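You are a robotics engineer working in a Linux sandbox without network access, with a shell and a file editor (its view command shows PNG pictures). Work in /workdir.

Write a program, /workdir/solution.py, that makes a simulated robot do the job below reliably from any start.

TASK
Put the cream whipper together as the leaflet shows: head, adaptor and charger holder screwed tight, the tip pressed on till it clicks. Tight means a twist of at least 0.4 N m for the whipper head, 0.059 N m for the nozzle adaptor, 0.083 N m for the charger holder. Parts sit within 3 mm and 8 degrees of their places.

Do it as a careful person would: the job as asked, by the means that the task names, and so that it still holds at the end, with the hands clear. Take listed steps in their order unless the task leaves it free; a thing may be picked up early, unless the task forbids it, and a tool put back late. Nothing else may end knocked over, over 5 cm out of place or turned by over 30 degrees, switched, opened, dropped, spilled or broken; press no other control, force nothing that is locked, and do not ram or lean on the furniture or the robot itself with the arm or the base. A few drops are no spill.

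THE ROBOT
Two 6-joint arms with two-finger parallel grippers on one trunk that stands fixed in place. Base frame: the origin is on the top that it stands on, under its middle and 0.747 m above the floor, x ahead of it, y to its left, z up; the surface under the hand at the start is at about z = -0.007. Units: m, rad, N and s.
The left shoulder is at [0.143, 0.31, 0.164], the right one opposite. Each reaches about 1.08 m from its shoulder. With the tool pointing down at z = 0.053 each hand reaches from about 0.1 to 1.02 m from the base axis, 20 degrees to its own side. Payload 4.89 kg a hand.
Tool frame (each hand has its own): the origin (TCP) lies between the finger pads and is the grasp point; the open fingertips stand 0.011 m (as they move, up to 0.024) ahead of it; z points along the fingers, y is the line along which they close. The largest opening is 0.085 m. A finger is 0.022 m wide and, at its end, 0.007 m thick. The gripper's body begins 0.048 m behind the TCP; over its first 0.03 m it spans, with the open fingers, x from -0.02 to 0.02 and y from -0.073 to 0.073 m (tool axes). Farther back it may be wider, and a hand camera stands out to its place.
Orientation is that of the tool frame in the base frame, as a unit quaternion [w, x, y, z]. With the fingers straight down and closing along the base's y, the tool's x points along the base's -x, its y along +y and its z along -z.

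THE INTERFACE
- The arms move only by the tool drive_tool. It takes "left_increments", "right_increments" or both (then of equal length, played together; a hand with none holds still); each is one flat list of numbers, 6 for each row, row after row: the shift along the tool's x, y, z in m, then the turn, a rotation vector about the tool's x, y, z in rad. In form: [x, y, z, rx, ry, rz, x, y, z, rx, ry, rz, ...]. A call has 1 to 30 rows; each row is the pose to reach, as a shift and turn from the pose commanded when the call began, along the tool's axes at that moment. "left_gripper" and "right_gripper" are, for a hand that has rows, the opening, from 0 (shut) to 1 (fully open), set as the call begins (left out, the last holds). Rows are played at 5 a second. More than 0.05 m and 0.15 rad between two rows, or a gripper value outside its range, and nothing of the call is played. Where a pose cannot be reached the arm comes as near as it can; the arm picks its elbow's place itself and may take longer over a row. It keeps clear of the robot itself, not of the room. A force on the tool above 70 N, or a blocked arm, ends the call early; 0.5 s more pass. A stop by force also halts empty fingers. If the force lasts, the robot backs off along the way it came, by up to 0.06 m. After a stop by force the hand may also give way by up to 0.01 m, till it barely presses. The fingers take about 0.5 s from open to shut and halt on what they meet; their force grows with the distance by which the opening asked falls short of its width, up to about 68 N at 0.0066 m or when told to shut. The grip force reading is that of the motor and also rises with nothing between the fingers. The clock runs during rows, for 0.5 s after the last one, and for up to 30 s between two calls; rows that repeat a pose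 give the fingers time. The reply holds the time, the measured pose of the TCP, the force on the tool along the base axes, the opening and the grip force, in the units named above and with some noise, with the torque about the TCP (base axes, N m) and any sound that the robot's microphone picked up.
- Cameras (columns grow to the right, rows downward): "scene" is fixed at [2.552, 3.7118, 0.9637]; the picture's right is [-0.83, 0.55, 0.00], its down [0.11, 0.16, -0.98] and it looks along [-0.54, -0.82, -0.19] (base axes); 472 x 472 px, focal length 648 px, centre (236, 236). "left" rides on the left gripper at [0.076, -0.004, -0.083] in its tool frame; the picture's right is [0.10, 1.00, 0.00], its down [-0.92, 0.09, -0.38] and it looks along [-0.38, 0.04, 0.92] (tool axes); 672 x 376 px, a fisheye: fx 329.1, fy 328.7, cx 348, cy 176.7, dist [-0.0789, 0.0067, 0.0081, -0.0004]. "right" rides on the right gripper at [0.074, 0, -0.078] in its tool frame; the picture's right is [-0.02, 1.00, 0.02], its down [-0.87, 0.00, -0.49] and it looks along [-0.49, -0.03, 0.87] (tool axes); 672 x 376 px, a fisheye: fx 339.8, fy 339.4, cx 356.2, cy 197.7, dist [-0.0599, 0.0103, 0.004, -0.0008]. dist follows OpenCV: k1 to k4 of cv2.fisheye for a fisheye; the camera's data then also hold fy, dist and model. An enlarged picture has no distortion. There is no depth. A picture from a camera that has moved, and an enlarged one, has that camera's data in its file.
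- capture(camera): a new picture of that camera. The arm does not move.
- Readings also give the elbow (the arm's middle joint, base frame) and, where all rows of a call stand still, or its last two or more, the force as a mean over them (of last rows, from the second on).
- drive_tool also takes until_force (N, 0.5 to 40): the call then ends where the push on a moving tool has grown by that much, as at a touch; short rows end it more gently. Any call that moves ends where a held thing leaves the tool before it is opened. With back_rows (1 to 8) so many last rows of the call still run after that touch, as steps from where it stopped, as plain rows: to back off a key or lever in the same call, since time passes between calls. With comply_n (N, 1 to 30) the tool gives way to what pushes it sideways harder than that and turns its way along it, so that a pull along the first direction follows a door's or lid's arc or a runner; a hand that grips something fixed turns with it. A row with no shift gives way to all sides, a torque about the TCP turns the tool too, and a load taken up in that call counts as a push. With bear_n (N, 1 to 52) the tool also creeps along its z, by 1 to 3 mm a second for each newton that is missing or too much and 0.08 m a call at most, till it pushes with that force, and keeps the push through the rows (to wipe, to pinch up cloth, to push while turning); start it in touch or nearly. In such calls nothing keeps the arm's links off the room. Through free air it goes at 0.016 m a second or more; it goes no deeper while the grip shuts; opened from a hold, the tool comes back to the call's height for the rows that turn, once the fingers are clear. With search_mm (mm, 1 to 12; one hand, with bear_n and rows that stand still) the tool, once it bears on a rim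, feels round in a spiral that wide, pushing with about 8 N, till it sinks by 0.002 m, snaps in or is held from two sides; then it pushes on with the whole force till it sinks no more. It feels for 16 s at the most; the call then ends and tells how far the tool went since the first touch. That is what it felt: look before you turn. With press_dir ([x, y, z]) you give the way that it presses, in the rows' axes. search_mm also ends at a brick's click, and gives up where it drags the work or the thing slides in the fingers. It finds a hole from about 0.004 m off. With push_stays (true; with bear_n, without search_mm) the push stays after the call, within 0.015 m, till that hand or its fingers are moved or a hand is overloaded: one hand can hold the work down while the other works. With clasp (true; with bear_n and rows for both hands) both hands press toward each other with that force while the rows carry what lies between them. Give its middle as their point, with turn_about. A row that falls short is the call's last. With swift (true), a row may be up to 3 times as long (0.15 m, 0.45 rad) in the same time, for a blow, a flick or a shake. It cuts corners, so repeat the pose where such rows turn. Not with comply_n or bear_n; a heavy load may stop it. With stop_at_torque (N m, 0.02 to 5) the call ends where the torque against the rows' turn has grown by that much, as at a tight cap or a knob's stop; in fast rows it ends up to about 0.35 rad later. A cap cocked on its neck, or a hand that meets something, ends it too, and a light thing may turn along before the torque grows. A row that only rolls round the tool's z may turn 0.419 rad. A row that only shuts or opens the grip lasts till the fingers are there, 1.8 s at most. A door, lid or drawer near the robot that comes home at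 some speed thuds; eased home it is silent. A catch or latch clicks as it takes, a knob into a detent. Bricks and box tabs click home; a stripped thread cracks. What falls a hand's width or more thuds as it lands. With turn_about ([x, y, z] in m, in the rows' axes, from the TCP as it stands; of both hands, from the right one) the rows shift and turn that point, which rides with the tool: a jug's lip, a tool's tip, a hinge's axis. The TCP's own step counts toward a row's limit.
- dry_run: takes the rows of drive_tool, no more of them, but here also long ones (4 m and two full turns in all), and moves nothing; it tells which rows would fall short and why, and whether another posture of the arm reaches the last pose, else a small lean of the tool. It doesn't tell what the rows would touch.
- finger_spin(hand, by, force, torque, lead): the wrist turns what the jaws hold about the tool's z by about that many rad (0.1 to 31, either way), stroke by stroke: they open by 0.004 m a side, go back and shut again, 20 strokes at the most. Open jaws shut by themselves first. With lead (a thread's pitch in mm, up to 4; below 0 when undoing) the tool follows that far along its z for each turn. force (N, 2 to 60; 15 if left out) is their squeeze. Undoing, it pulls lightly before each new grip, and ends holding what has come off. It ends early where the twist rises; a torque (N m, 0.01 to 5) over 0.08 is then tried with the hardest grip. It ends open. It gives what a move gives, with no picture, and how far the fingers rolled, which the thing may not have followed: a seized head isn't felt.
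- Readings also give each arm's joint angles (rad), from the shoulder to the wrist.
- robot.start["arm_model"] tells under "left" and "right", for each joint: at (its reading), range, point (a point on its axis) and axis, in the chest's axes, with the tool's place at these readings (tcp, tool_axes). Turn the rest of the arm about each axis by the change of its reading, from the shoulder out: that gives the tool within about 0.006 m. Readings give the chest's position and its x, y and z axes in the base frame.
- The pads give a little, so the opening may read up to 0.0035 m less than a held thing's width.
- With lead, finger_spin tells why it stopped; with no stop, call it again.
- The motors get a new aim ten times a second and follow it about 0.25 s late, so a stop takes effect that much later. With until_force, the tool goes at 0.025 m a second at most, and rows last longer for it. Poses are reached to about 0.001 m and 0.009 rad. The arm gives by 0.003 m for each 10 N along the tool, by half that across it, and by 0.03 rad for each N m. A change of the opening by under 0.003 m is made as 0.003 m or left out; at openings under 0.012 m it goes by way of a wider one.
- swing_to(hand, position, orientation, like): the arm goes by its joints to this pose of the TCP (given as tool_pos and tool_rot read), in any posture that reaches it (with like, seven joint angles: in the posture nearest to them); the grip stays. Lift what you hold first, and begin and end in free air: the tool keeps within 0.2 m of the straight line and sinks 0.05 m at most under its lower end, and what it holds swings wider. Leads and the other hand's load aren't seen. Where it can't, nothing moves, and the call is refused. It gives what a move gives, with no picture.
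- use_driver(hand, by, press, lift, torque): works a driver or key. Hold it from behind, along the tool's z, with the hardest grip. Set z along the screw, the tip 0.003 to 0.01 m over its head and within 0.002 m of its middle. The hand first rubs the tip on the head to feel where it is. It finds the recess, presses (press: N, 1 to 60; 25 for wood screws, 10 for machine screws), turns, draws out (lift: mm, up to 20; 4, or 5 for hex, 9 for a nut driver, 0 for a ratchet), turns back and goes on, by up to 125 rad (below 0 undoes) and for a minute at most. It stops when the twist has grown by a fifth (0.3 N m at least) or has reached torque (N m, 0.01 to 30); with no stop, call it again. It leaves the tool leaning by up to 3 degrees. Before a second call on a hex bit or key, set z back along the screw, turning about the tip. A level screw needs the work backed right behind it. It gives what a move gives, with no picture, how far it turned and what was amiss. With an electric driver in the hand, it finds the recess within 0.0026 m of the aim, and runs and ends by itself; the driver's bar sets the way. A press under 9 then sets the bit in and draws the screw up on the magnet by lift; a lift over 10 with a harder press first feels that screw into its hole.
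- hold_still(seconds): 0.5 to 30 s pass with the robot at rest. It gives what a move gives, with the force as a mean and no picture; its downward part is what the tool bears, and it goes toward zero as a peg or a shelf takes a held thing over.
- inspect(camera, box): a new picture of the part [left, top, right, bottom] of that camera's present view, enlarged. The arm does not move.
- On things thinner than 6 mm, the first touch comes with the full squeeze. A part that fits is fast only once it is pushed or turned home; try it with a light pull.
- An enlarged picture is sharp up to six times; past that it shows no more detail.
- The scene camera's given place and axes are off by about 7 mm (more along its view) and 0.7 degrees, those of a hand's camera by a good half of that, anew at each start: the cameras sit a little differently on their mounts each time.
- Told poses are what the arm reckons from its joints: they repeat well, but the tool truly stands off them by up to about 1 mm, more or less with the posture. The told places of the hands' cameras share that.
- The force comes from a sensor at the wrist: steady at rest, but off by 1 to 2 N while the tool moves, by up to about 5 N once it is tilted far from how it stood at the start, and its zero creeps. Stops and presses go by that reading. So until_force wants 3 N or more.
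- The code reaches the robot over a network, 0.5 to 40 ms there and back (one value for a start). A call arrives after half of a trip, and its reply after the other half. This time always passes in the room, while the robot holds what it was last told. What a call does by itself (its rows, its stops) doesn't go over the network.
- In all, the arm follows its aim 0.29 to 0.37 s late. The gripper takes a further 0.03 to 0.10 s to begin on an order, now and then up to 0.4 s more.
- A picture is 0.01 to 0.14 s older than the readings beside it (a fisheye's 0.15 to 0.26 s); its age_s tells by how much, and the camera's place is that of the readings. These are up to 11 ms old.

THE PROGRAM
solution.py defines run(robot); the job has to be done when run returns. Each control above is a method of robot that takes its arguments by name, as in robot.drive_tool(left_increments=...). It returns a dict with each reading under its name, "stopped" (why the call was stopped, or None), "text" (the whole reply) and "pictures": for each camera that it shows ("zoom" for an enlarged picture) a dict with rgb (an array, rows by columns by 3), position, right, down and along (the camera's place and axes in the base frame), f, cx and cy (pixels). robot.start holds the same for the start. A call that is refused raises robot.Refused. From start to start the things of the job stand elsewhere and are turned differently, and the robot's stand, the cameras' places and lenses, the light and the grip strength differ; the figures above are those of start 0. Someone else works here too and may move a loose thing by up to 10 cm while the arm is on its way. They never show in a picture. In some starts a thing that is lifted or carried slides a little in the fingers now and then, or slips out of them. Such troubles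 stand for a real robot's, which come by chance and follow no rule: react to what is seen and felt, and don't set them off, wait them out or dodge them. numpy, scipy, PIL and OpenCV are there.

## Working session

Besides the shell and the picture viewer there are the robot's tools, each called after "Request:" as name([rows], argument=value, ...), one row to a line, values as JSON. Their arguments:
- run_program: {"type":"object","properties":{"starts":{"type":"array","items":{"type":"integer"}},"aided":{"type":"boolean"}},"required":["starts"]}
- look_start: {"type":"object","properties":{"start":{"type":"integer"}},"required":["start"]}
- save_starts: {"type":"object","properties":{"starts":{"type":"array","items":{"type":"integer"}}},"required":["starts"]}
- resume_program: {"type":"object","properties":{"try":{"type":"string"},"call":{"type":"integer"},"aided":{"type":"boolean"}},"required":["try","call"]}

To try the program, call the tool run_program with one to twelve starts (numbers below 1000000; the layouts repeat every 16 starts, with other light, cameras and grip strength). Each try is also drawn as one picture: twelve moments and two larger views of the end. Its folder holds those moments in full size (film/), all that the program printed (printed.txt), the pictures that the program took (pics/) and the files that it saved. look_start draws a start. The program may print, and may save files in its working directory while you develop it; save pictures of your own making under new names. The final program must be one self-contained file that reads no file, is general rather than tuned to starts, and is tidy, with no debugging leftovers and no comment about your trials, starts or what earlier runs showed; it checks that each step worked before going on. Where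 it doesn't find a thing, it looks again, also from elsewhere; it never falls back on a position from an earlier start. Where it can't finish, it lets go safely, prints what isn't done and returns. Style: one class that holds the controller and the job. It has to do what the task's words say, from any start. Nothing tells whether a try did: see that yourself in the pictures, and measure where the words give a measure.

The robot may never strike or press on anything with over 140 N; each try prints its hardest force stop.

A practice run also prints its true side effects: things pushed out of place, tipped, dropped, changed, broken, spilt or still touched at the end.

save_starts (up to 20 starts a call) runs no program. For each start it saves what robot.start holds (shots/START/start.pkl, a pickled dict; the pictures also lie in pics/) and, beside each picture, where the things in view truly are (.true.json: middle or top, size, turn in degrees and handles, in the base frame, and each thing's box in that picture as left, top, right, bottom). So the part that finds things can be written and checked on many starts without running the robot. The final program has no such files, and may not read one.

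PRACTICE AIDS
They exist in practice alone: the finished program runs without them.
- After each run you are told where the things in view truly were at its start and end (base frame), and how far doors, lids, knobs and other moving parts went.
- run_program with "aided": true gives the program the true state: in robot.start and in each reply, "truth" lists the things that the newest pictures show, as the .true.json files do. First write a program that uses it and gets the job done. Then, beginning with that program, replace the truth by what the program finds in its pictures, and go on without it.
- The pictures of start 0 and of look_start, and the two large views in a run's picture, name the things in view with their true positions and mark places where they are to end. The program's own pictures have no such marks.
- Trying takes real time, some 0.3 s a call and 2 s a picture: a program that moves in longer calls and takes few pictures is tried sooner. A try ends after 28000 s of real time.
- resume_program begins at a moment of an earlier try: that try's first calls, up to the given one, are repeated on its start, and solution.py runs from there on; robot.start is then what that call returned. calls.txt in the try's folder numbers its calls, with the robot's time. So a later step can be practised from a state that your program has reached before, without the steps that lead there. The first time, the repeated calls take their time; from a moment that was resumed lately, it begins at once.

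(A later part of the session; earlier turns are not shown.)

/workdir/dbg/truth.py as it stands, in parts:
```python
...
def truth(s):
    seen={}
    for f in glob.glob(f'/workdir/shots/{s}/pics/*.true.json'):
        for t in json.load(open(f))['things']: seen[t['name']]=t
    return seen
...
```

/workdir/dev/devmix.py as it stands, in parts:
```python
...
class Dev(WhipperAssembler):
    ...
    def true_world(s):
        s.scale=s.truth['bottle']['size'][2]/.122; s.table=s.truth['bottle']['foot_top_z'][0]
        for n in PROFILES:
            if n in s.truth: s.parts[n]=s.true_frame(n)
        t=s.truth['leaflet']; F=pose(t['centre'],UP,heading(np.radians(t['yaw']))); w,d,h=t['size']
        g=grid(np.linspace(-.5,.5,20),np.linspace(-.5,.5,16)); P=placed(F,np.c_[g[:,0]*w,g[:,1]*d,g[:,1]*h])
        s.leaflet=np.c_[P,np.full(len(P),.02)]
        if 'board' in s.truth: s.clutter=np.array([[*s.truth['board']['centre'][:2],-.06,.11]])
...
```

```bash
cd /workdir; cat src/10_robot.py
```

```text
class WhipperAssembler:
    """The controller and the job."""

    def __init__(self, robot):
        self.robot = robot
        self.reading = dict(robot.start)
        self.held = {hand: None for hand in HANDS}
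        self.parts = {}
        self.scale = 1.0
        self.table = -0.005
        self.walls = []
        self.leaflet = np.zeros((0, 4))
        self.clutter = np.zeros((0, 4))
        self.lens, self.told_mount, self.mount, self.table_tone = {}, {}, {}, {}
        self.sections = {name: self.section(profile) for name, profile in PROFILES.items()}
        for hand in HANDS:
            picture = robot.start["pictures"].get(hand) or self.call("capture", camera=hand)["pictures"][hand]
            self.lens[hand] = {key: picture[key] for key in ("f", "fy", "cx", "cy", "dist") if key in picture}
            camera = pose(picture["position"], picture["along"], picture["right"])
            self.told_mount[hand] = self.mount[hand] = np.linalg.inv(self.tool(hand)) @ camera

    # ------------------------------------------------------------------ readings and plain moves

    def call(self, control, **arguments):
        reply = getattr(self.robot, control)(**arguments)
        self.reading.update(reply)
        return reply

    def tool(self, hand):
        turn = Rotation.from_quat(np.roll(self.reading[hand + "_tool_rot"], -1))
        return motion(self.reading[hand + "_tool_pos"], turn.as_rotvec())

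    def joints(self, hand):
        return np.delete(self.reading[hand + "_joint angles"], 2)

    def width(self, hand):
        return self.reading[hand + "_grip_width"]

    def force(self, hand):
        return np.array(self.reading[hand + "_force"])

    def drive(self, hand, rows, opening=None, **options):
        options[hand + "_increments"] = np.round(rows, 6).ravel().tolist()
        if opening is not None:
            options[hand + "_gripper"] = float(np.clip(opening / OPEN, 0, 1))
        return self.call("drive_tool", **options)

    def set_jaws(self, hand, opening):
        self.drive(hand, np.zeros((1, 6)), opening)

    def rest(self):
        self.call("hold_still", seconds=0.5)

    def slide(self, hand, goal, speed=0.1, **options):
        """Moves the tool along a straight line."""
        step = step_between(self.tool(hand), goal)
        count = max(np.linalg.norm(step[:3]) * 5 / speed, np.linalg.norm(step[3:]) / 0.13)
        count = int(np.clip(np.ceil(count), 1, 30))
        return self.drive(hand, np.outer(np.arange(1, count + 1) / count, step), **options)

    def settle_at(self, hand, goal, speed=0.1):
        """Moves along a straight line and corrects what the arm leaves over."""
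        for _ in range(3):
            if self.slide(hand, goal, speed)["stopped"]:
                raise RuntimeError(f"the {hand} hand met something")
            self.rest()
            left = step_between(self.tool(hand), goal)
            if np.linalg.norm(left[:3]) < 0.25 * MM and np.linalg.norm(left[3:5]) < 0.004:
                break

    def roll(self, hand, angle, rate=0.4, sink=0.0, **options):
        count = int(np.clip(np.ceil(abs(angle) / rate), 1, 30))
        return self.drive(hand, np.outer(np.arange(1, count + 1) / count, [0, 0, sink, 0, 0, angle]), **options)

    def follow(self, hand, route):
        """Plays a finely sampled route of joint angles as rows."""
        frames = self.skeleton(hand, route)[0]
        steps = step_between(frames[:-1], frames[1:])
        effort = np.max([np.linalg.norm(steps[:, :3], axis=1) / 0.04, np.linalg.norm(steps[:, 3:], axis=1) / 0.11,
                         np.abs(np.diff(route, axis=0)).max(1) / 0.15], axis=0)
        effort = np.concatenate([[0], np.cumsum(effort + 1e-9)])
        marks = np.linspace(0, effort[-1], int(np.ceil(effort[-1])) + 1)[1:]
        frames = self.skeleton(hand, np.column_stack([np.interp(marks, effort, q) for q in route.T]))[0]
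        for first in range(0, len(frames), 18):
            chunk = frames[first:first + 18]
            reply = self.drive(hand, step_between(self.tool(hand), chunk))
            if reply["stopped"] or np.linalg.norm(self.tool(hand)[:3, 3] - chunk[-1, :3, 3]) > 0.008:
                raise RuntimeError(f"the {hand} arm did not get through")

    # ------------------------------------------------------------------ the arms' geometry

    @staticmethod
    def skeleton(hand, q):
        """Tool frames and links (start, end, radius) for rows of joint angles."""
        q = np.atleast_2d(q)
        ahead, side = heading(q[:, 0]), heading(q[:, 0] + np.pi / 2)

        def leaning(angle):
            return np.sin(angle)[:, None] * ahead + np.cos(angle)[:, None] * UP

        pitch = q[:, 1] + q[:, 2] - q[:, 3]
        shoulder = np.tile(SHOULDER, (len(q), 1))
        elbow = shoulder + UPPER_ARM * leaning(q[:, 1])
        wrist = elbow + FOREARM * leaning(q[:, 1] + q[:, 2])
        link = leaning(pitch + np.pi / 2)
        knuckle = wrist + WRIST_SIDE * side
        centre = knuckle + WRIST_LINK * link
        z = np.sin(q[:, 4:5]) * leaning(pitch + np.pi) + np.cos(q[:, 4:5]) * side
        x = -link * np.cos(q[:, 5:]) - np.cross(z, link) * np.sin(q[:, 5:])
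        links = [(shoulder - 0.12 * UP, shoulder + 0.02 * UP, 0.066),
                 (shoulder + 0.04 * side, shoulder + 0.158 * side, 0.062),
                 (shoulder + 0.138 * side, elbow + 0.138 * side, 0.052),
                 (elbow + 0.01 * side, elbow + 0.155 * side, 0.06),
                 (elbow + 0.007 * side, wrist + 0.007 * side, 0.041),
                 (wrist - 0.018 * side, knuckle, 0.042),
                 (knuckle - 0.022 * link, centre, 0.042),
                 (centre - 0.022 * z, centre + 0.12 * z, 0.042)]
        mirror = MIRROR[hand]
        frames = pose((centre + HAND_LENGTH * z) * mirror, z * mirror, x * mirror)
        return frames, [(a * mirror, b * mirror, radius) for a, b, radius in links]

    @staticmethod
    def solve(hand, frames):
        """Joint angles for tool frames, elbow up; NaN where the arm can't comfortably reach."""
        frames = np.reshape(frames, (-1, 4, 4))
        x, z, position = (frames[:, :3, column] * MIRROR[hand] for column in (0, 2, 3))
        centre = position - HAND_LENGTH * z - SHOULDER
        radius = np.hypot(centre[:, 0], centre[:, 1])
        with np.errstate(invalid="ignore"):
            base = np.arctan2(centre[:, 1], centre[:, 0]) - np.arcsin(WRIST_SIDE / radius)
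            ahead, side = heading(base), heading(base + np.pi / 2)
            pitch = np.arctan2(-np.sum(z * ahead, 1), -z[:, 2])
            link = np.cos(pitch)[:, None] * ahead - np.sin(pitch)[:, None] * UP
            wrist = centre - WRIST_LINK * link
            out, up = np.sum(wrist * ahead, 1), wrist[:, 2]
            elbow = np.arccos((out ** 2 + up ** 2 - UPPER_ARM ** 2 - FOREARM ** 2) / (2 * UPPER_ARM * FOREARM))
            lift = np.arctan2(out, up) - np.arctan2(FOREARM * np.sin(elbow), UPPER_ARM + FOREARM * np.cos(elbow))
            roll = np.arctan2(-np.sum(x * np.cross(z, link), 1), -np.sum(x * link, 1))
            q = np.column_stack([base, lift, elbow, lift + elbow - pitch, np.arccos(np.sum(z * side, 1)), roll])
            q[~(np.all((q >= JOINT_LOW) & (q <= JOINT_HIGH), 1) & (radius > 0.17))] = np.nan
        return q

    @staticmethod
    def fingertip(opening):
        """How far the fingertips stand ahead of the tool's origin."""
        return np.sqrt(0.0572 ** 2 - (opening / 2 - 0.0055) ** 2) - 0.0323

    def hand_boxes(self, hand, opening, closed=None):
        """The hand as boxes (low corner, high corner), with the fingers anywhere from opening to closed."""
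        closed = opening if closed is None else closed
        inner, outer = closed / 2, opening / 2
        near, far = self.fingertip(opening), self.fingertip(closed)
        finger = np.array([[(-0.011, inner, near - 0.038), (0.011, outer + 0.0075, far)],
                           [(-0.008, inner, near - 0.038), (0.008, outer + 0.014, far - 0.004)],
                           [(-0.0135, inner, near - 0.055), (0.0135, outer + 0.031, far - 0.041)],
                           [(-0.0195, inner + 0.003, near - 0.065), (0.0195, outer + 0.016, far - 0.038)]])
        twin = np.sort(finger * [1, -1, 1], axis=1)
        camera = placed(self.mount[hand], (0, 0, -0.016))
        body = [[(-0.02, -0.074, -0.1), (0.02, 0.074, -0.048)],
                [(-0.038, -0.044, -0.13), (0.038, 0.044, -0.1)],
                [(-0.056, -0.018, -0.124), (-0.03, 0.018, -0.085)],
                [camera - 0.018, camera + 0.018]]
        return np.concatenate([finger, twin, body])

    def arm_balls(self, hand, q=None, opening=None):
        frames, links = self.skeleton(hand, self.joints(hand) if q is None else q)
        balls = [beads(a[0], b[0], radius + 0.012) for a, b, radius in links]
        for low, high in self.hand_boxes(hand, self.width(hand) if opening is None else opening):
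            radius = min(0.012, np.min(high - low) / 2)
            axes = [np.linspace(a + radius, b - radius, int((b - a) / 0.02) + 1) for a, b in zip(low, high)]
            points = placed(frames[0], grid(*axes))
            balls.append(np.column_stack([points, np.full(len(points), radius + 0.004)]))
        return np.vstack(balls)

    def profile(self, name):
        return np.array(PROFILES[name]) * MM * self.scale

    def radius(self, name):
        return self.profile(name)[:, 0].max()

    def length(self, name):
        return self.profile(name)[:, 1].max()

    def part_balls(self, name, frame):
        radius, length = self.radius(name), self.length(name)
        if radius < 0.018:
            balls = beads(UP * radius * 0.5, UP * (length - radius * 0.6), radius * 1.05)
        else:
            small = min(length / 2, 0.01)
            heights = np.linspace(small, length - small, int(length / 0.012) + 1)
            radii = np.where(heights > 0.108 * self.scale, self.radius("gasket"), radius) - small
            ring = heading(np.arange(14) * np.pi / 7)
            balls = np.array([(*(r * way + h * UP), small * 1.1) for r, h in zip(radii, heights) for way in ring])
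        if name == "head":
            extras = [beads(a, b, 5) for a, b in zip(LEVER, LEVER[1:])] + [[(x, 0, 32, 10)] for x in PORTS.values()]
            balls = np.vstack([balls, np.vstack(extras) * MM * self.scale])
        return np.column_stack([placed(frame, balls[:, :3]), balls[:, 3]])

    def surroundings(self, without=()):
        """Balls that fill all that stands on the table, but for the arms and the named parts."""
        carried = [grip.name for grip in self.held.values() if grip and grip.carried]
        balls = [self.leaflet, self.clutter, beads((0, 0, 0), (0, 0, 0.03), 0.057),
                 beads((0, 0, 0.08), (-0.09, 0, 0.1), 0.048), beads((-0.04, 0, 0.1), (-0.13, 0, 0.85), 0.05)]
        balls += [self.part_balls(name, frame) for name, frame in self.parts.items()
                  if name not in without and name not in carried]
        return np.vstack(balls)

    def obstacles(self, hand, without=()):
        return np.vstack([self.surroundings(without), self.arm_balls(OTHER[hand])])

    def floor(self, points):
        """The height of the table, or of an arm's foot plate, under points."""
        on_plate = (np.abs(points[..., 0] - SHOULDER[0]) < 0.093) & (np.abs(np.abs(points[..., 1]) + SHOULDER[1]) < 0.093)
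        return self.table + 0.012 * on_plate

    def clearance(self, hand, q, balls, opening=None, closed=None, load=None, table_slack=0.0):
        """The room that is left round an arm for each row of joint angles, up to 0.05 m; below 0 it touches."""
        q = np.atleast_2d(q)
        result = np.full(len(q), -1.0)
        valid = ~np.isnan(q[:, 0])
        if not valid.any():
            return result
        frames, links = self.skeleton(hand, q[valid])
        boxes = self.hand_boxes(hand, self.width(hand) if opening is None else opening, closed)
        centres, radii = balls[:, :3], balls[:, 3]
        squares = np.sum(centres ** 2, 1)

        def to_base(points):
            return np.einsum("nij,kj->nki", frames[:, :3, :3], points) + frames[:, None, :3, 3]

        def squared_distance(a):
            return np.maximum(squares - 2 * a @ centres.T + np.sum(a * a, 1)[:, None], 0)

        corners = to_base(np.vstack([grid(*box.T) for box in boxes]))
        gaps = [np.full(len(frames), 0.05), (corners[..., 2] - self.floor(corners)).min(1) + table_slack]
        gaps += [distance - (corners @ normal).max(1) for normal, distance in self.walls]
        for a, b, radius in links[1:]:
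            span = np.linalg.norm(b[0] - a[0])
            along = (b - a) @ centres.T / span - np.sum(a * (b - a), 1)[:, None] / span
            nearest = np.clip(along, 0, span)
            distance = np.sqrt(np.maximum(squared_distance(a) - nearest * (2 * along - nearest), 0))
            gaps.append((distance - radii).min(1) - radius - 0.006)
            gaps.append(np.minimum(a[:, 2], b[:, 2]) - radius - self.table - 0.015)
            gaps += [d - np.maximum(a @ normal, b @ normal) - radius for normal, d in self.walls]
        outer = np.concatenate([corners] + [np.stack([a, (a + b) / 2, b], 1) for a, b, _ in links[5:]], 1)
        padding = np.r_[np.full(corners.shape[1], 0.015), np.full(9, 0.055)]
        for index, (a, b, radius) in enumerate(links[:5]):
            count = corners.shape[1] if index == 4 else len(padding)
            offset, span = outer[:, :count] - a[:, None], (b - a)[:, None]
            part = np.clip(np.sum(offset * span, 2) / np.sum(span * span, 2), 0, 1)
            gaps.append((np.linalg.norm(offset - part[..., None] * span, axis=2) - padding[:count]).min(1) - radius)
        gap = np.min(gaps, 0)
        rows, near = np.nonzero(squared_distance(to_base([(0.02, 0, -0.06)])[:, 0]) < (radii + 0.15) ** 2)
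        local = np.einsum("nji,nj->ni", frames[rows, :3, :3], centres[near] - frames[rows, :3, 3])
        for low, high in boxes:
            np.minimum.at(gap, rows, np.linalg.norm(local - np.clip(local, low, high), axis=1) - radii[near])
        if load is not None:
            for point, radius in zip(to_base(load[:, :3]).transpose(1, 0, 2), load[:, 3]):
                gap = np.minimum(gap, (np.sqrt(squared_distance(point)) - radii).min(1) - radius)
                gap = np.minimum(gap, point[:, 2] - radius - self.floor(point) + table_slack)
        result[valid] = gap
        return result

    def load(self, hand):
        grip = self.held[hand]
        return self.part_balls(grip.name, grip.frame) if grip else None

    # ------------------------------------------------------------------ routes

    @staticmethod
    def joint_line(a, b):
        return np.linspace(a, b, int(np.max(np.abs(b - a) * [1, 1, 1, 0.5, 0.5, 0.3]) / 0.025) + 2)

    def straight_line(self, hand, frame, shift):
        count = int(np.linalg.norm(shift) / 0.012) + 2
        return self.solve(hand, shifted(np.tile(frame, (count, 1, 1)), np.linspace(0, 1, count)[:, None] * shift))

    def plan(self, hand, goal, low=False):
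        """A free route to the goal's joint angles: up, across and down; None if there is none."""
        start, balls, load = self.joints(hand), self.obstacles(hand), self.load(hand)
        ends = self.skeleton(hand, [start, goal])[0]
        room = self.clearance(hand, [start, goal], balls, load=load)
        if room[1] < 0:
            return None

        def leg(end, height):
            line = self.straight_line(hand, ends[end], UP * max(height - ends[end, 2, 3], 0))
            line[0] = (start, goal)[end]
            free = self.clearance(hand, line, balls, load=load) >= min(room[end], 0.004) - 0.001
            return line[:max(np.argmin(np.append(free, False)), 1)]

        lowest = ends[:, 2, 3].min() if low else max(ends[:, 2, 3].min(), self.table + 0.17)
        legs = [(leg(0, lowest + extra), leg(1, lowest + extra)) for extra in (0, 0.05, 0.1, 0.16, 0.24, 0.34)]
        random = np.random.default_rng(0)
        for wanted, detours in ((0.02, 0), (0.008, 0), (0.008, 25), (0.002, 25)):
            for _, (up, down) in itertools.product(range(max(detours, 1)), legs):
                via = (up[-1] + down[-1]) / 2
                if detours:
                    via += random.normal(size=6) * [0.4, 0.35, 0.35, 0, 0, 0.5]
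                    via[3] += via[1] + via[2] - (up[-1] + down[-1])[1:3].sum() / 2
                    if np.any(via < JOINT_LOW) or np.any(via > JOINT_HIGH):
                        continue
                across = np.vstack([self.joint_line(up[-1], via), self.joint_line(via, down[-1])])
                if self.clearance(hand, across[3::6], balls, load=load).min() < min(room[0], 0) - 0.001:
                    continue
                gap = self.clearance(hand, across, balls, load=load)
                ramp = np.arange(len(gap)) * 0.0005 - 0.002
                if np.all(gap >= np.minimum(wanted, np.minimum(gap[0] + ramp, gap[-1] + ramp[::-1]))):
                    return np.vstack([up, across, down[::-1]])
        return None

    def travel(self, hand, goal, low=False):
        """Takes the arm to a tool frame or to joint angles; False if no free route leads there."""
        goal = self.solve(hand, goal)[0] if np.ndim(goal) == 2 else goal
        route = None if np.isnan(goal[0]) else self.plan(hand, goal, low)
        if route is not None:
            self.follow(hand, route)
        return route is not None

    @staticmethod
    def tucked(base):
        return np.array([base, -0.2, 0.95, 0.75, np.pi / 2, 0.0])
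```

```bash
cd /workdir; cat src/20_vision.py
```

```text
    # ------------------------------------------------------------------ pictures

    def make_view(self, hand, picture):
        """A picture with its true camera pose and its colours relative to the table's."""
        tool = pose(picture["position"], picture["along"], picture["right"]) @ np.linalg.inv(self.told_mount[hand])
        rgb = picture["rgb"][..., :3].astype(np.float32)
        smooth = cv2.GaussianBlur(rgb, (0, 0), 0.7 if "dist" in picture else 1.1)
        mix = np.array([[1, 0, 1 / 3], [-1, -1, 1 / 3], [0, 1, 1 / 3]], np.float32)
        view = SimpleNamespace(hand=hand, lens=picture, tool=tool, camera=tool @ self.mount[hand],
                               opening=self.width(hand), colour=smooth @ mix * np.float32([1.2, 1.2, 1]),
                               tone=np.log(smooth + 12) @ mix, size=np.array(rgb.shape[1::-1]))
        if hand in self.table_tone:
            self.balance(view)
        return view

    def balance(self, view):
        """Takes the table's tone out of a view."""
        tone = view.tone[::6, ::6].reshape(-1, 3) - self.table_tone[view.hand]
        bare = tone[np.all(np.abs(tone) < [0.06, 0.06, 0.6], 1)]
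        view.tone -= self.table_tone[view.hand] + (np.median(bare, 0) if len(bare) > 0.15 * len(tone) else 0)

    def look(self, hand):
        return self.make_view(hand, self.call("capture", camera=hand)["pictures"][hand])

    def zoom(self, hand, point, radius):
        """An enlarged picture of a ball round the point."""
        camera = self.tool(hand) @ self.mount[hand]
        middle = self.project(SimpleNamespace(camera=camera, lens=self.lens[hand]), point)
        half = max(self.lens[hand]["f"] * radius / np.linalg.norm(point - camera[:3, 3]), 45)
        middle = np.clip(middle, 20, PICTURE - 20)
        box = np.clip([middle - half, middle + half], 0, PICTURE).astype(int).ravel().tolist()
        return self.make_view(hand, self.call("inspect", camera=hand, box=box)["pictures"]["zoom"])

    @staticmethod
    def project(view, points):
        lens, local = view.lens, seen_from(view.camera, points)
        if "dist" in lens:
            across = np.hypot(local[..., 0], local[..., 1]) + 1e-12
            angle = np.minimum(np.arctan2(across, local[..., 2]), 1.6)
            gain = angle * np.polyval([*lens["dist"][::-1], 1], angle ** 2) / across
        else:
            gain = 1 / np.maximum(local[..., 2], 1e-3)
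        focal = [lens["f"], lens.get("fy", lens["f"])]
        return local[..., :2] * gain[..., None] * focal + [lens["cx"] - 0.5, lens["cy"] - 0.5]

    @staticmethod
    def sample(image, pixels, outside=None):
        """The image's values at an array of pixel positions."""
        flat = pixels.reshape(-1, 2).astype(np.float32)
        sheet = np.resize(flat, (len(flat) // 1024 + 1, 1024, 2))
        border = cv2.BORDER_REPLICATE if outside is None else cv2.BORDER_CONSTANT
        values = cv2.remap(image, sheet, None, cv2.INTER_LINEAR, borderMode=border, borderValue=(outside or 0,) * 4)
        return values.reshape((-1,) + image.shape[2:])[:len(flat)].reshape(pixels.shape[:-1] + image.shape[2:])

    @staticmethod
    def likeness(name, tone):
        """From 0 to 1, how well a tone suits a part."""
        red, blue, light = np.moveaxis(tone, -1, 0)
        margins = {
            "gasket": lambda: [(blue - 0.2) / 0.15, (blue + 0.8 * red - 0.03) / 0.1, (-red - 0.06) / 0.1],
            "piston": lambda: [(red - 0.33) / 0.2, (red + blue - 0.12) / 0.2],
            "adaptor": lambda: [(-blue - 0.25) / 0.25, (-blue - red - 0.05) / 0.2],
            "charger": lambda: [(blue - red - 0.17) / 0.16, (-red - 0.08) / 0.1, (0.08 - 0.8 * red - blue) / 0.1],
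            "holder": lambda: [(-light - 0.5) / 0.3, (red + 0.02) / 0.08, (0.3 - np.hypot(red - 0.1, blue)) / 0.1],
            "tip": lambda: [(red - 0.055) / 0.06, (light + 0.1) / 0.25, (0.25 - np.hypot(red - 0.1, blue)) / 0.1],
            "lever": lambda: [(-light - 0.5) / 0.3, (0.3 - np.hypot(red - 0.1, blue)) / 0.1],
        }
        return np.clip(0.5 + np.min(margins[name](), 0), 0, 1) if name in margins else None

    def behind_fingers(self, view, points):
        eye, ends = self.mount[view.hand][:3, 3], seen_from(view.tool, points)
        boxes = self.hand_boxes(view.hand, view.opening)[:9] + np.array([[-1], [1]]) * 0.4 * MM
        reach = (boxes[:, :, None] - eye) / (ends - eye + 1e-12)
        enter, leave = reach.min(1).max(2), reach.max(1).min(2)
        return np.any((enter < leave) & (enter < 1), 0)

    # ------------------------------------------------------------------ outlines and their fit

    @staticmethod
    def section(profile):
        """A profile's inside as a picture with five pixels to the mm."""
        image = np.zeros((700, 200), np.uint8)
        cv2.fillPoly(image, [np.round((np.array(profile) + [0, 2]) * 5).astype(np.int32)], 1)
        return cv2.erode(image, np.ones((3, 3))).astype(bool)

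    @staticmethod
    def contour(profile, eye, spacing):
        """Rows of point, tangent, outward direction and rim flag for the edges of a round thing."""
        corner = np.array(profile, float)
        side = np.roll(corner, -1, 0) - corner
        normal = unit(side)[:, ::-1] * [1, -1]
        distance, bearing = np.hypot(eye[0], eye[1]) + 1e-9, np.arctan2(eye[1], eye[0])
        rows = []
        for i, (radius, height) in enumerate(corner):
            before, after = normal[i - 1], normal[i]
            if radius > 0:
                angle = np.linspace(0, 2 * np.pi, max(int(2 * np.pi * radius / spacing), 12), endpoint=False)
                faces = [n[0] * (distance * np.cos(angle) - radius) + n[1] * (eye[2] - height) for n in (before, after)]
                convex = before[0] * after[1] > before[1] * after[0]
                rim = (faces[0] * faces[1] < 0) & convex
                crease = (np.minimum(*faces) > 0) & (before @ after < 0.8) & convex
                way, mean = heading(angle + bearing), before + after
                rows.append(np.column_stack([way * radius + UP * height, np.cross(UP, way),
                                             way * mean[0] + UP * mean[1], rim])[rim | crease])
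            cosine = (after[0] * radius + after[1] * (height - eye[2])) / (after[0] * distance + 1e-12)
            if after[0] > 0 and abs(cosine) < 1:
                count = max(int(np.linalg.norm(side[i]) / spacing), 1)
                line = corner[i] + (np.arange(count)[:, None] + 0.5) / count * side[i]
                for sign in (-1, 1):
                    plane = np.array([heading(bearing + sign * np.arccos(cosine)), UP])
                    rest = np.r_[unit(side[i]) @ plane, after @ plane, 1]
                    rows.append(np.column_stack([line @ plane, np.tile(rest, (count, 1))]))
        return np.vstack(rows)

    @staticmethod
    def solids(name):
        """The round things that make up a part, each with its frame in mm."""
        found = [(name, np.eye(4))]
        if name == "head":
            found += [(port, motion((x, 0, 0))) for port, x in PORTS.items()]
            found += [("lever", pose(a, b - a)) for a, b in zip(LEVER, LEVER[1:])]
        return found

    def outline(self, solids, view, frame):
        """The edges of solids that a view can see: points, tangents, outward directions, and whose rim each is."""
        inverse = np.linalg.inv(frame)
        eye = placed(inverse, view.camera[:3, 3])
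        rows, owners = [], []
        for name, local in solids:
            spacing = 0.6 + max(radius for radius, _ in PROFILES[name]) / 16
            edge = self.contour(PROFILES[name], seen_from(local, eye), spacing)
            if name == "lever":
                edge = edge[edge[:, 5] > 0.9]
            if name == "bottle":
                edge = edge[(edge[:, 2] > 120) | (np.arange(len(edge)) % 3 == 0)]
            turn = local[:3, :3].T
            rows.append(np.hstack([placed(local, edge[:, :3]), edge[:, 3:6] @ turn, edge[:, 6:9] @ turn]))
            owners.append(np.where(edge[:, 9] > 0, name, ""))
        rows, owners = np.vstack(rows), np.concatenate(owners)
        rays = rows[:, None, :3] + np.geomspace(0.8, 90, 44)[:, None] * unit(eye - rows[:, None, :3])
        points = placed(frame, rows[:, :3])
        hidden = self.behind_fingers(view, points)
        for name, local in solids:
            x, y, z = np.moveaxis(seen_from(local, rays), -1, 0)
            cell = np.clip(z * 5 + 10.5, 0, 699).astype(int), np.minimum(np.hypot(x, y) * 5 + 0.5, 199).astype(int)
            hidden |= self.sections[name][cell].any(1)
        turn = frame[:3, :3].T
        return points[~hidden], rows[~hidden, 3:6] @ turn, rows[~hidden, 6:9] @ turn, owners[~hidden]

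    def edge_candidates(self, view, pixels, normals, owners, reach):
        """Along each normal, the offsets and strengths of the three best edges."""
        offsets = np.arange(-reach - 4, reach + 5)
        line = pixels[:, None] + offsets[:, None] * normals[:, None]
        along = normals[:, None, ::-1] * [1, -1]
        strips = [self.sample(view.colour, line + along * k) for k in (-2, 0, 2)]
        slope = np.linalg.norm(np.gradient(np.mean(strips, 0), axis=1), axis=2)
        askew = np.linalg.norm(strips[2] - strips[0], axis=2) / 4
        strength = np.maximum(slope - 1.2 * askew - 0.4, 0)
        strength = (strength / (strength + 2.5))[:, 4:-4]
        for name in set(owners):
            mine = owners == name
            like = self.likeness(name, self.sample(view.tone, line[mine]))
            if like is not None:
                strength[mine] *= 0.3 + 0.7 * like[:, :-8] * (1 - like[:, 8:])
        low, middle, high = slope[:, 3:-5], slope[:, 4:-4], slope[:, 5:-3]
        strength[(middle < low) | (middle <= high)] = 0
        exact = offsets[4:-4] + np.clip((high - low) / np.maximum(4 * middle - 2 * low - 2 * high, 1e-6), -0.5, 0.5)
        best = np.argsort(-strength, axis=1)[:, :3]
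        return np.take_along_axis(exact, best, 1), np.take_along_axis(strength, best, 1)

    @staticmethod
    def consensus(slopes, offsets, strengths, state, tolerance, draws):
        """The change of a pose's parameters that brings most outline points onto edges."""
        count, size = slopes.shape
        changes = np.zeros((1, size))

        def agreement(trials):
            miss = offsets - (trials @ slopes.T)[..., None]
            return strengths / (1 + (miss / tolerance) ** 2 / 2) ** 2

        def score(trials):
            return agreement(trials).max(2).mean(1) - 0.004 * np.sum((state + trials) ** 2, 1)

        def least_squares(weights, rows, targets):
            weighted = (rows * weights[..., None]).transpose(0, 2, 1)
            right = weighted @ targets[..., None] - tolerance ** 2 * state[:, None]
            return np.linalg.solve(weighted @ rows + tolerance ** 2 * np.eye(size), right)[..., 0]

        if draws:
            chance = strengths.ravel().astype(float) ** 3 + 1e-9
            drawn = np.random.default_rng(0).choice(3 * count, (draws, max(size - 1, 2)), p=chance / chance.sum())
            trials = least_squares(np.ones(drawn.shape), slopes[drawn // 3], offsets.ravel()[drawn])
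            changes = np.vstack([changes, trials[np.argsort(-score(trials))[:24]]])
        for _ in range(8):
            match = agreement(changes)
            changes = least_squares(match.max(2), slopes[None], offsets[np.arange(count), match.argmax(2)])
        best = changes[np.argmax(score(changes))]
        return best, agreement(best[None]).max(2).mean()

    def fit(self, views, outline, frame, pivot, spread):
        """Moves a frame until the outline lies on the views' edges.

        The spread tells how unsure the frame is: three shifts and three turns along the pivot's
        axes, then its scale. Gives the frame and, from 0 to 1, how much of the outline was found.
        """
        basis = np.diag(spread)[np.asarray(spread) > 0]
        state, quality = np.zeros(len(basis)), 0.0

        def moved(values):
            change = values @ basis
            return pivot @ motion(change[:3], change[3:6]) @ np.diag([1 + change[6]] * 3 + [1]) @ np.linalg.inv(pivot)

        for sigmas, draws in ((2.5, 700), (1.0, 400), (0.3, 200), (0, 0)):
            here = moved(state)
            nudges = [moved(state + 0.01 * axis) @ np.linalg.inv(here) for axis in np.eye(len(basis))]
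            lines = []
            for view in views:
                points, tangents, outwards, owners = outline(view, here @ frame)
                pixels = self.project(view, points)
                normals = unit(self.project(view, points + 0.01 * tangents) - pixels + 1e-12)[:, ::-1] * [1, -1]
                normals *= np.sign(np.sum((self.project(view, points + 0.01 * outwards) - pixels) * normals, 1))[:, None]
                slopes = np.column_stack([np.sum((self.project(view, placed(nudge, points)) - pixels) * normals, 1)
                                          for nudge in nudges]) * 100
                inside = np.all((pixels > 3) & (pixels < view.size - 4), 1)
                if inside.sum() >= 8:
                    lines.append((view, pixels[inside], normals[inside], owners[inside], slopes[inside]))
            if not lines:
                return frame, 0.0
            slopes = np.vstack([line[4] for line in lines])
            reach = int(np.clip(sigmas * np.percentile(np.linalg.norm(slopes, axis=1), 70), 4, 110))
            offsets, strengths = map(np.vstack, zip(*(self.edge_candidates(*line[:4], reach) for line in lines)))
            change, quality = self.consensus(slopes, offsets, strengths, state, max(1.5, reach / 14), draws)
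            state += change
        return moved(state) @ frame, quality

    def fit_solids(self, views, solids, frame, pivot, spread):
        """Fits a part's outline: its frame, how much of the outline was found, and its scale."""
        sized = frame @ np.diag([MM * self.scale] * 3 + [1])
        sized, quality = self.fit(views, lambda view, at: self.outline(solids, view, at), sized, pivot, spread)
        return pose(sized[:3, 3], sized[:3, 2], sized[:3, 0]), quality, np.linalg.norm(sized[:3, 2]) / MM

    def pad_outline(self, view, frame):
        """The edges of the finger pads, in the form that outline gives; the frame is the tool's, in mm."""
        inner, tip = view.opening / 2 / MM + 0.15, self.fingertip(view.opening) / MM
        outer, seam, base = inner + 6.6, inner + 1.58, tip - 37.5
        edges = [((11, outer, base + 2), (11, outer, tip - 5), (0, 1, 0), ""),
                 ((11, seam, base + 2), (11, seam, tip - 5), (0, 1, 0), ""),
                 ((11, seam, base), (11, outer, base), (0, 0, -1), ""),
                 ((-6, inner, tip), (6, inner, tip), (0, -1, 1), "lever"),
                 ((-11, inner, base + 2), (-11, inner, tip - 5), (-1, -1, 0), "lever"),
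                 ((-11, inner + 0.3, base), (-11, inner + 2, base), (-1, 0, -1), "")]
        rows, owners = [], []
        for (start, end, outward, owner), sign in itertools.product(edges, (-1, 1)):
            start, end, outward = np.array([start, end, outward]) * [1, sign, 1]
            for point in np.linspace(start, end, 14):
                rows.append([placed(frame, point), frame[:3, :3] @ unit(end - start), frame[:3, :3] @ outward])
                owners.append(owner)
        return (*np.array(rows).transpose(1, 0, 2), np.array(owners))

    def fit_mount(self, views):
        """Where a camera truly sits on its hand, from pictures of the finger pads, and how well they were seen."""
        tool = views[0].tool
        sized = tool @ np.diag([MM, MM, MM, 1])
        for spread in ([4 * MM] * 3 + [0.008] * 3 + [0], [1 * MM] * 3 + [0.006] * 3 + [0]):
            sized, quality = self.fit(views, self.pad_outline, sized, tool, spread)
        return np.linalg.inv(pose(sized[:3, 3], sized[:3, 2], sized[:3, 0])) @ views[0].camera, quality
```

```bash
cd /workdir; cat dev/devmix.py dev/exp.py dev/e15.py dev/x.sh dev/xr.sh dev/pr.sh dev/mk.sh
```

```text
import pickle, time
np.set_printoptions(precision=4, suppress=True, linewidth=170)
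class Dev(WhipperAssembler):
    n=0; calls=0; verbose=False
    def __init__(s,robot):
        s.truth={}; s.tag=''; s.note(robot.start); super().__init__(robot)
    def note(s,r):
        for t in r.get('truth') or []: s.truth[t['name'].split()[-1]]=t
    def call(s,control,**k):
        r=super().call(control,**k); s.note(r); s.calls+=1
        extra=[l for l in r['text'].split('\n') if not l.startswith(('left_','right_','time_s','chest','head pan','left joints','right joints')) and 'of its own' not in l and l]
        opts={a:b for a,b in k.items() if 'increments' not in a}
        h=k.get('hand') or ('left' if 'left_increments' in k else 'right' if 'right_increments' in k else None)
        if h and (extra or s.verbose or opts): s.show(h,f'  #{s.calls} {control} {opts} {extra}')
        return r
    def show(s,h,tag=''):
        r=s.reading
        print(tag,h[0].upper(),r[h+'_tool_pos'],'F',r[h+'_force'],'M',r[h+'_ft_torque'],'w',r[h+'_grip_width'],r[h+'_finger_force'],'q6',r[h+'_joint angles'][6])
    def keep(s,h,p,tag):
        p=dict(p,hand=h,tag=tag,tool=s.tool(h),width=s.width(h),state={k:v for k,v in s.reading.items() if k not in('pictures','text','truth')},truth=dict(s.truth))
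        pickle.dump(p,open(f'p{s.n:03d}_{tag}.pkl','wb')); s.n+=1; return p
    def true_frame(s,n):
        t=s.truth[n]; c=np.array(t['centre'],float); a=np.radians(t['yaw'])
        if n=='head': return pose(np.r_[c[:2],t['foot_top_z'][0]]-heading(a+np.pi/2)*(t['size'][1]-t['size'][0])/2,UP,heading(a))
        if t['tilt']<30: return pose(np.r_[c[:2],t['foot_top_z'][0]])
        return pose(c-heading(a)*t['size'][2]/2,heading(a),UP)
    def true_world(s):
        s.scale=s.truth['bottle']['size'][2]/.122; s.table=s.truth['bottle']['foot_top_z'][0]
        for n in PROFILES:
            if n in s.truth: s.parts[n]=s.true_frame(n)
        t=s.truth['leaflet']; F=pose(t['centre'],UP,heading(np.radians(t['yaw']))); w,d,h=t['size']
        g=grid(np.linspace(-.5,.5,20),np.linspace(-.5,.5,16)); P=placed(F,np.c_[g[:,0]*w,g[:,1]*d,g[:,1]*h])
        s.leaflet=np.c_[P,np.full(len(P),.02)]
        if 'board' in s.truth: s.clutter=np.array([[*s.truth['board']['centre'][:2],-.06,.11]])
    def say(s,*names):
        for n in names: t=s.truth[n]; print('   TRUE',n,t['centre'],'yaw',t['yaw'],'tilt',t['tilt'],t['foot_top_z'])

class Exp(Dev):
    def setup(s,sign):
        s.true_world()
        for n,k in sign.items():
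            F=s.parts[n]; c=placed(F,UP*s.length(n)/2); a=F[:3,2]*k; s.parts[n]=pose(c-a*s.length(n)/2,a,UP)
        for h in HANDS: s.slide(h,shifted(s.tool(h),UP*max(0,.37-s.tool(h)[2,3])))
        for h in sorted(HANDS,key=lambda h:-s.tool(h)[1,3]*MIRROR[h][1]):
            print(s.travel(h,pose(np.array([.24,-.25,.38])*MIRROR[h],-UP,(-1,0,0))))
        for h in HANDS:
            s.rest(); v=s.look(h); t=v.tone[::4,::4].reshape(-1,3); t=t[(t[:,0]<-.08)&(t[:,1]<-.03)]; s.table_tone[h]=np.median(t,0)
            s.mount[h],q=s.fit_mount([s.zoom(h,placed(s.tool(h),[0,y*.046,-.005]),.028) for y in(-1,1)]); print(h,s.table_tone[h],q)
    def snap(s,h,P,r,tag):
        s.rest(); v=s.zoom(h,P,r); s.keep(h,v.lens,tag); return v
    def see(s,h,n,z=0):
        F=s.parts[n]; mid=placed(F,UP*s.length(n)*(.9 if n in('bottle','head') else .5)); lying=abs(F[2,2])<.5
        v=s.snap(h,mid,{'bottle':.045,'head':.045,'gasket':.032}.get(n,s.length(n)*.6+.005),n)
        G,q,_=s.fit_solids([v],s.solids(n),F,pose(mid),[2*MM,2*MM,z*MM,0,0,.1*(lying or n=='head'),0])
        print('see',n,'q %.2f'%q,G[:3,3]*1e3,(G-F)[:3,3]*1e3); s.parts[n]=G; return G
    def inhand(s,h):
        g=s.held[h]; n=g.name; T=s.tool(h); F=T@g.frame
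        v=s.snap(h,placed(F,UP*s.length(n)/2),max(.03,s.length(n)*.6,s.radius(n)*1.6),n+'_held')
        G,q,_=s.fit_solids([v],s.solids(n),F,T@motion((0,0,.015)),[1*MM,.4*MM,1*MM,.01,.05,.03*(n=='head'),0])
        print('held',n,'q %.2f'%q,step_between(T@motion(g.frame[:3,3]),T@motion(g.frame[:3,3])@np.linalg.inv(motion(g.frame[:3,3]))@np.linalg.inv(T)@G@np.linalg.inv(g.frame)@motion(g.frame[:3,3]))*[1e3,1e3,1e3,57,57,57]); g.frame=np.linalg.inv(T)@G
    def best(s,h,F,without,opening,closed=None):
        q=s.solve(h,F); c=s.clearance(h,q,s.obstacles(h,without),opening,closed,table_slack=.05)
        c=np.minimum(c,.012)-.001*np.abs(np.nan_to_num(q[:,5])); i=np.argmax(c); print('clear',c[i]); return F[i]
    def toppick(s,h,n,tipz,width,squeeze,angles=None):
        ang=np.radians(np.arange(0,360,15)) if angles is None else angles
        G=s.best(h,pose(s.parts[n][:3,3]+UP*(tipz+s.fingertip(width)),-UP,heading(ang)),[n],width+.016,width)
        s.set_jaws(h,OPEN); assert s.travel(h,shifted(G,UP*.07)); old=s.parts[n]; new=s.see(h,n); G=new@np.linalg.inv(old)@G
        s.set_jaws(h,width+.016); s.settle_at(h,G); s.set_jaws(h,max(0,width-squeeze)); s.rest(); s.show(h,'grip')
        s.held[h]=SimpleNamespace(name=n,frame=np.linalg.inv(s.tool(h))@s.parts[n],carried=True)
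        s.slide(h,shifted(G,UP*.07)); s.inhand(h); s.show(h,'lifted'); s.say(n)
    def hold(s,h,az,tilt,height,up):
        z=heading(np.radians(az))*np.cos(np.radians(tilt))-UP*np.sin(np.radians(tilt))
        G=pose(s.parts['bottle'][:3,3]+UP*height-z*.012,z,UP*up)
        assert s.travel(h,shifted(G,-z*.05)); s.settle_at(h,G); s.set_jaws(h,0); s.rest(); s.show(h,'hold')
    def over(s,h,P,angles=None,without=()):
        g=s.held[h]; ang=np.radians(np.arange(0,360,15)) if angles is None else angles
        return s.best(h,pose(P,UP,heading(ang))@np.linalg.inv(g.frame),['bottle','gasket','head',*without],s.width(h)+.01,s.width(h))
    def watch(s,h,tag,*names):
        s.snap(h,s.parts['bottle'][:3,3]+UP*.135,.045,tag); s.say(*names)
    KEYS=('parts','scale','table','leaflet','clutter','mount','table_tone','held','truth')
    def dump(s): pickle.dump({k:getattr(s,k) for k in s.KEYS},open('state.pkl','wb')); print('calls',s.calls)
    def restore(s):
        import base64
        s.__dict__.update(pickle.loads(base64.b64decode(STATE)))
    def align(s,h,G,tol=.0003):
        s.slide(h,G)
        for k in range(8):
            T=s.tool(h); e=(G-T)[:3,3]
            if np.linalg.norm(e[:2])<tol: break
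            s.drive(h,[np.r_[e*[.7,.7,0]@T[:3,:3],0,0,0]]*2)
        print('align',k,e*1e3)
    def down(s,h,dist,speed=.01,**k):
        n=int(np.clip(np.ceil(abs(dist)*5/speed),1,30)); return s.drive(h,np.outer(np.arange(1,n+1)/n,np.r_[-dist*UP@s.tool(h)[:3,:3],0,0,0]),**k)
    def see2(s,h,n,height,z=0):
        P=s.parts[n][:3,3]+UP*height; ang=np.radians(np.arange(0,360,15)); F=pose(P,-UP,heading(ang)); c=s.clearance(h,s.solve(h,F),s.obstacles(h),OPEN)
        i=np.argmax(np.minimum(c,np.roll(c,12))); vs=[]; s.set_jaws(h,OPEN); F0=s.parts[n]
        mid=placed(F0,UP*s.length(n)*(.9 if n in('bottle','head') else .5))
        for j in (i,(i+12)%24):
            assert s.travel(h,F[j],low=True); vs.append(s.snap(h,mid,{'bottle':.045,'head':.04,'gasket':.032}.get(n,s.length(n)*.6+.005),n))
        G,q,sc=s.fit_solids(vs,s.solids(n),F0,pose(mid),[2*MM,2*MM,1.5*MM,0,0,.1*(n=='head'),0])
        print('see2',n,'q %.2f'%q,G[:3,3]*1e3,(G-F0)[:3,3]*1e3); s.parts[n]=G; return G
    def bottom(s,h): return (s.tool(h)@s.held[h].frame)[:3,3]
    def standup(s,n,at):
        F=s.parts[n]; a=F[:3,2]; w=2*s.radius(n); best=None
        spots=grid(np.arange(.15,.45,.03),np.arange(-.1,.3,.03),[s.table])
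        for h in ('left',):
          ob=s.obstacles(h,[n]); room=(np.linalg.norm(spots[:,None,:2]-ob[ob[:,2]<.2,:2],axis=2)-ob[ob[:,2]<.2,3]).min(1); sp=spots[np.argsort(-room)[:12]]
          for al,up in ((50,1),(58,1),(45,1),(35,-1),(30,-1)):
            z=-UP*np.cos(np.radians(al))-a*np.sin(np.radians(al)); G=pose(placed(F,UP*at)-z*(s.fingertip(w)-.004),z,UP*up)
            G=shifted(G,UP*max(0,s.table+.0015-placed(G,grid([-.011,.011],[0],[s.fingertip(w)]))[:,2].min()))
            c=s.clearance(h,s.solve(h,G),ob,w+.014,w,table_slack=.004)[0]
            if c<.002: continue
            g=grid(np.arange(len(sp)),np.radians(np.arange(0,360,20))); rel=np.linalg.inv(G)@F
            T=pose(sp[g[:,0].astype(int)],UP,heading(g[:,1]))@np.linalg.inv(rel); q=s.solve(h,T); c2=s.clearance(h,q,ob,w+.014,w,table_slack=.004)
            sc=np.minimum(c2,.01)-.001*np.abs(np.nan_to_num(q-s.solve(h,G))).max(1); i=np.argmax(sc)
            if best is None or sc[i]>best[0]: best=(sc[i],h,G,T[i]@rel,al,up)
        print('standup',n,best[0],best[4:]); _,h,G,goal=best[:4]
        s.set_jaws(h,.06); assert s.travel(h,shifted(G,UP*.04)); G=s.see(h,n)@np.linalg.inv(F)@G
        s.set_jaws(h,w+.014); s.slide(h,G); s.set_jaws(h,0); s.held[h]=SimpleNamespace(name=n,frame=np.linalg.inv(s.tool(h))@s.parts[n],carried=True)
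        s.slide(h,shifted(G,UP*.05)); s.inhand(h)
        assert s.travel(h,shifted(goal@np.linalg.inv(s.held[h].frame),UP*.02)); s.inhand(h); T=goal@np.linalg.inv(s.held[h].frame)
        s.slide(h,shifted(T,UP*.004)); s.down(h,.008,.005,until_force=3); print('bottom',s.bottom(h)); s.look(h); s.say(n)
        s.set_jaws(h,w+.014); s.held[h]=None; s.parts[n]=goal; s.slide(h,shifted(T,-T[:3,2]*.06)); s.look(h); s.say(n)
    def fetch(s,h,n,pick,hover):
        for k in range(5):
            try:
                if abs(s.parts[n][2,2])<.5: s.standup(n,{'adaptor':.019,'holder':.045,'tip':.024,'charger':.04,'piston':.016}[n])
                pick(); assert s.width(h)>.003
                G=hover(); assert s.travel(h,shifted(G,UP*.03)); s.inhand(h); assert s.width(h)>.003
                return G
            except (RuntimeError,AssertionError) as e:
                import traceback; print('LOST',n,repr(e),traceback.extract_tb(e.__traceback__)[-1].line[:80])
                s.held[h]=None; s.set_jaws(h,OPEN); s.travel(h,pose([.3,.1,.35],-UP,(-1,0,0))); s.call('hold_still',seconds=5); s.look(h); s.say(n); s.parts[n]=s.true_frame(n)
                if abs(s.parts[n][2,2])<.5:
                    F=s.parts[n]; c=placed(F,UP*s.length(n)/2); s.travel(h,s.best(h,pose(c+UP*.09,-UP,heading(np.arange(0,6.2,.3))),[],OPEN)); v=s.snap(h,c,s.length(n)*.6+.005,n)
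                    s.parts[n]=max((s.fit_solids([v],s.solids(n),pose(c-a*s.length(n)/2,a,UP),pose(c),[2*MM,2*MM,0,0,0,.1,0]) for a in (F[:3,2],-F[:3,2])),key=lambda r:r[1])[0]
    def port(s,p): return placed(s.parts['head'],(PORTS[p]*MM*s.scale,0,s.length(p)))
    def goal(s,h,P):
        g=s.held[h].frame; return pose(P,UP,(s.tool(h)@g)[:3,0])@np.linalg.inv(g)
def run(robot):
    d=Exp(robot); d.setup({'holder':1,'adaptor':-1,'tip':-1}); W,H='left','right'
    print(d.travel(H,d.tucked(.3)))
    d.see2(W,'bottle',.18)
    d.hold(H,110,0,.072,1); B=d.see2(W,'bottle',.18)[:3,3]; d.say('bottle')
    G=d.fetch(W,'gasket',lambda:d.toppick(W,'gasket',.0055,.044,.044),lambda:d.over(W,B+UP*(.122-.0065)))
    d.align(W,shifted(G,UP*.010)); d.down(W,.012,until_force=4); print(d.bottom(W))
    d.set_jaws(W,.054); d.held[W]=None; d.down(W,-.012,.1); d.set_jaws(W,.03); d.drive(W,np.zeros((8,6)),bear_n=45); d.watch(H,'g2','gasket')
    d.down(W,-.03,.1); d.set_jaws(W,OPEN); d.parts['gasket']=pose(B+UP*.1155)
    G=d.fetch(W,'head',lambda:d.toppick(W,'head',.006,.0542,.06,np.arctan2(*d.parts['head'][1::-1,0])+np.array([np.pi/2,-np.pi/2])),lambda:d.over(W,B+UP*.125)@motion(turn=(0,0,-2.8)))
    G=d.goal(W,B+UP*.125)
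    d.align(W,shifted(G,UP*.003))
    d.down(W,.02,until_force=5); print(d.bottom(W)); d.watch(H,'h1','head','gasket')
    for k in range(9):
        a=np.pi*(1.5 if k==0 else 1)
        stop=d.roll(W,a,.3 if k<4 else .1,sink=.0004*a,stop_at_torque=.3)['stopped']
        d.look(H); d.say('head')
        if stop: break
        T=d.tool(W); d.set_jaws(W,.068); d.slide(W,shifted(T,UP*.034)); d.roll(W,-np.pi); d.align(W,pose(np.r_[B[:2],T[2,3]],-UP,-T[:3,0]),.0005); d.set_jaws(W,0)
    d.verbose=True
    for k in range(16):
        d.drive(W,[[0,0,0,0,0,.02]]*3)
        if abs(d.reading['left_ft_torque'][2])>.6: break
    d.rest(); d.show(W); d.show(H); d.watch(H,'h2','head','bottle'); d.verbose=False
    d.parts['head']=d.tool(W)@d.held[W].frame; d.parts['head']=pose(d.parts['head'][:3,3],UP,d.parts['head'][:3,0]); d.held[W]=None
    d.set_jaws(W,.068); d.slide(W,shifted(d.tool(W),UP*.06)); d.see2(W,'head',.09); d.say('head','gasket','bottle')
    d.dump()
#!/bin/bash
cd /workdir/dev; ./mk.sh ../src/00_head.py ../src/10_robot.py ../src/20_vision.py devmix.py exp.py "$@"
#!/bin/bash
# xr.sh run files : build with the state of that run
cd /workdir/dev; r=$1; shift; echo "STATE='$(base64 -w0 ../runs/$r/state.pkl)'" > /tmp/state.py; ./x.sh /tmp/state.py "$@"
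#!/bin/bash
cat /workdir/runs/$1/printed.txt | sed 's/; the commanded pose[^]]*//; s/drive_tool //; s/stopped in row/STOP/; s/_gripper/_g/; s/\([0-9]\.[0-9]\{4\}\)[0-9]*/\1/g; s/the force on the tool changed by as much as was asked/force/; s/the torque grew by the amount asked/torque/; s/ (left hand)//; s/ (right hand)//; s/{} \[\] //; s/, /,/g' | cut -c1-${2:-260}
#!/bin/bash
cd /workdir/dev; cat "$@" > ../solution.py
```

```bash
cd /workdir; cat dbg/truth.py; python3 - <<'E'
import sys; sys.path.insert(0,'dbg')
from truth import *
t=truth(2)
for k,v in (t.items() if isinstance(t,dict) else enumerate(t)): print(k,v)
E
```

```text
import json,pickle,glob
def truth(s):
    seen={}
    for f in glob.glob(f'/workdir/shots/{s}/pics/*.true.json'):
        for t in json.load(open(f))['things']: seen[t['name']]=t
    return seen
def start(s): return pickle.load(open(f'/workdir/shots/{s}/start.pkl','rb'))
whipper bottle {'name': 'whipper bottle', 'centre': [0.174, -0.05, 0.055], 'size': [0.057, 0.057, 0.122], 'yaw': 169.0, 'tilt': 0, 'foot_top_z': [-0.006, 0.116], 'box': [19, -125, 150, -3]}
head gasket {'name': 'head gasket', 'centre': [0.218, 0.086, -0.001], 'size': [0.044, 0.044, 0.009], 'yaw': 171.0, 'tilt': 0, 'foot_top_z': [-0.006, 0.003], 'box': [152, -82, 192, -46]}
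valve piston {'name': 'valve piston', 'centre': [0.472, 0.073, 0.005], 'size': [0.011, 0.011, 0.022], 'yaw': -18.0, 'tilt': 0, 'foot_top_z': [-0.006, 0.015], 'box': [162, 97, 175, 108]}
gas charger {'name': 'gas charger', 'centre': [0.291, 0.095, 0.024], 'size': [0.017, 0.017, 0.061], 'yaw': -32.0, 'tilt': 0, 'foot_top_z': [-0.006, 0.055], 'box': [152, -35, 184, -11]}
whipper head {'name': 'whipper head', 'centre': [0.392, 0.113, 0.014], 'size': [0.055, 0.078, 0.04], 'yaw': -67.0, 'tilt': 0, 'foot_top_z': [-0.006, 0.033], 'box': [159, 15, 210, 74]}
nozzle adaptor {'name': 'nozzle adaptor', 'centre': [0.106, 0.025, 0.003], 'size': [0.019, 0.019, 0.038], 'yaw': -166.0, 'tilt': 90, 'foot_top_z': [-0.006, 0.013], 'box': [124, -128, 160, -95]}
charger holder {'name': 'charger holder', 'centre': [0.251, 0.317, 0.006], 'size': [0.025, 0.025, 0.072], 'yaw': 2.0, 'tilt': 90, 'foot_top_z': [-0.006, 0.019], 'box': [327, -93, 350, -42]}
piping tip {'name': 'piping tip', 'centre': [0.243, -0.054, 0.002], 'size': [0.016, 0.016, 0.04], 'yaw': 50.0, 'tilt': 89, 'foot_top_z': [-0.007, 0.01], 'box': [82, -40, 114, -8]}
leaflet {'name': 'leaflet', 'centre': [0.616, 0.045, 0.135], 'size': [0.447, 0.205, 0.282], 'yaw': -85.0, 'tilt': 0, 'foot_top_z': [-0.006, 0.276], 'box': [3, 109, 317, 385]}
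grey drying board {'name': 'grey drying board', 'centre': [0.341, -0.067, 0.001], 'size': [0.141, 0.056, 0.015], 'yaw': -56.0, 'tilt': 180, 'foot_top_z': [-0.006, 0.009], 'box': [57, -19, 138, 82]}
```

```bash
cd /workdir/dev; python3 - <<'E'
s=open('exp.py').read()
s=s.replace("""        s.true_world()
        for n,k in sign.items():""","""        s.truth.setdefault('adaptor',{'centre':[.106,.025,.003+s.truth['bottle']['foot_top_z'][0]+.006],'size':[.019,.019,.038],'yaw':-166,'tilt':90})
        s.true_world()
        for n,k in sign.items():""")
open('exp.py','w').write(s)
E
./x.sh e15.py
```

```text
(no output)
```

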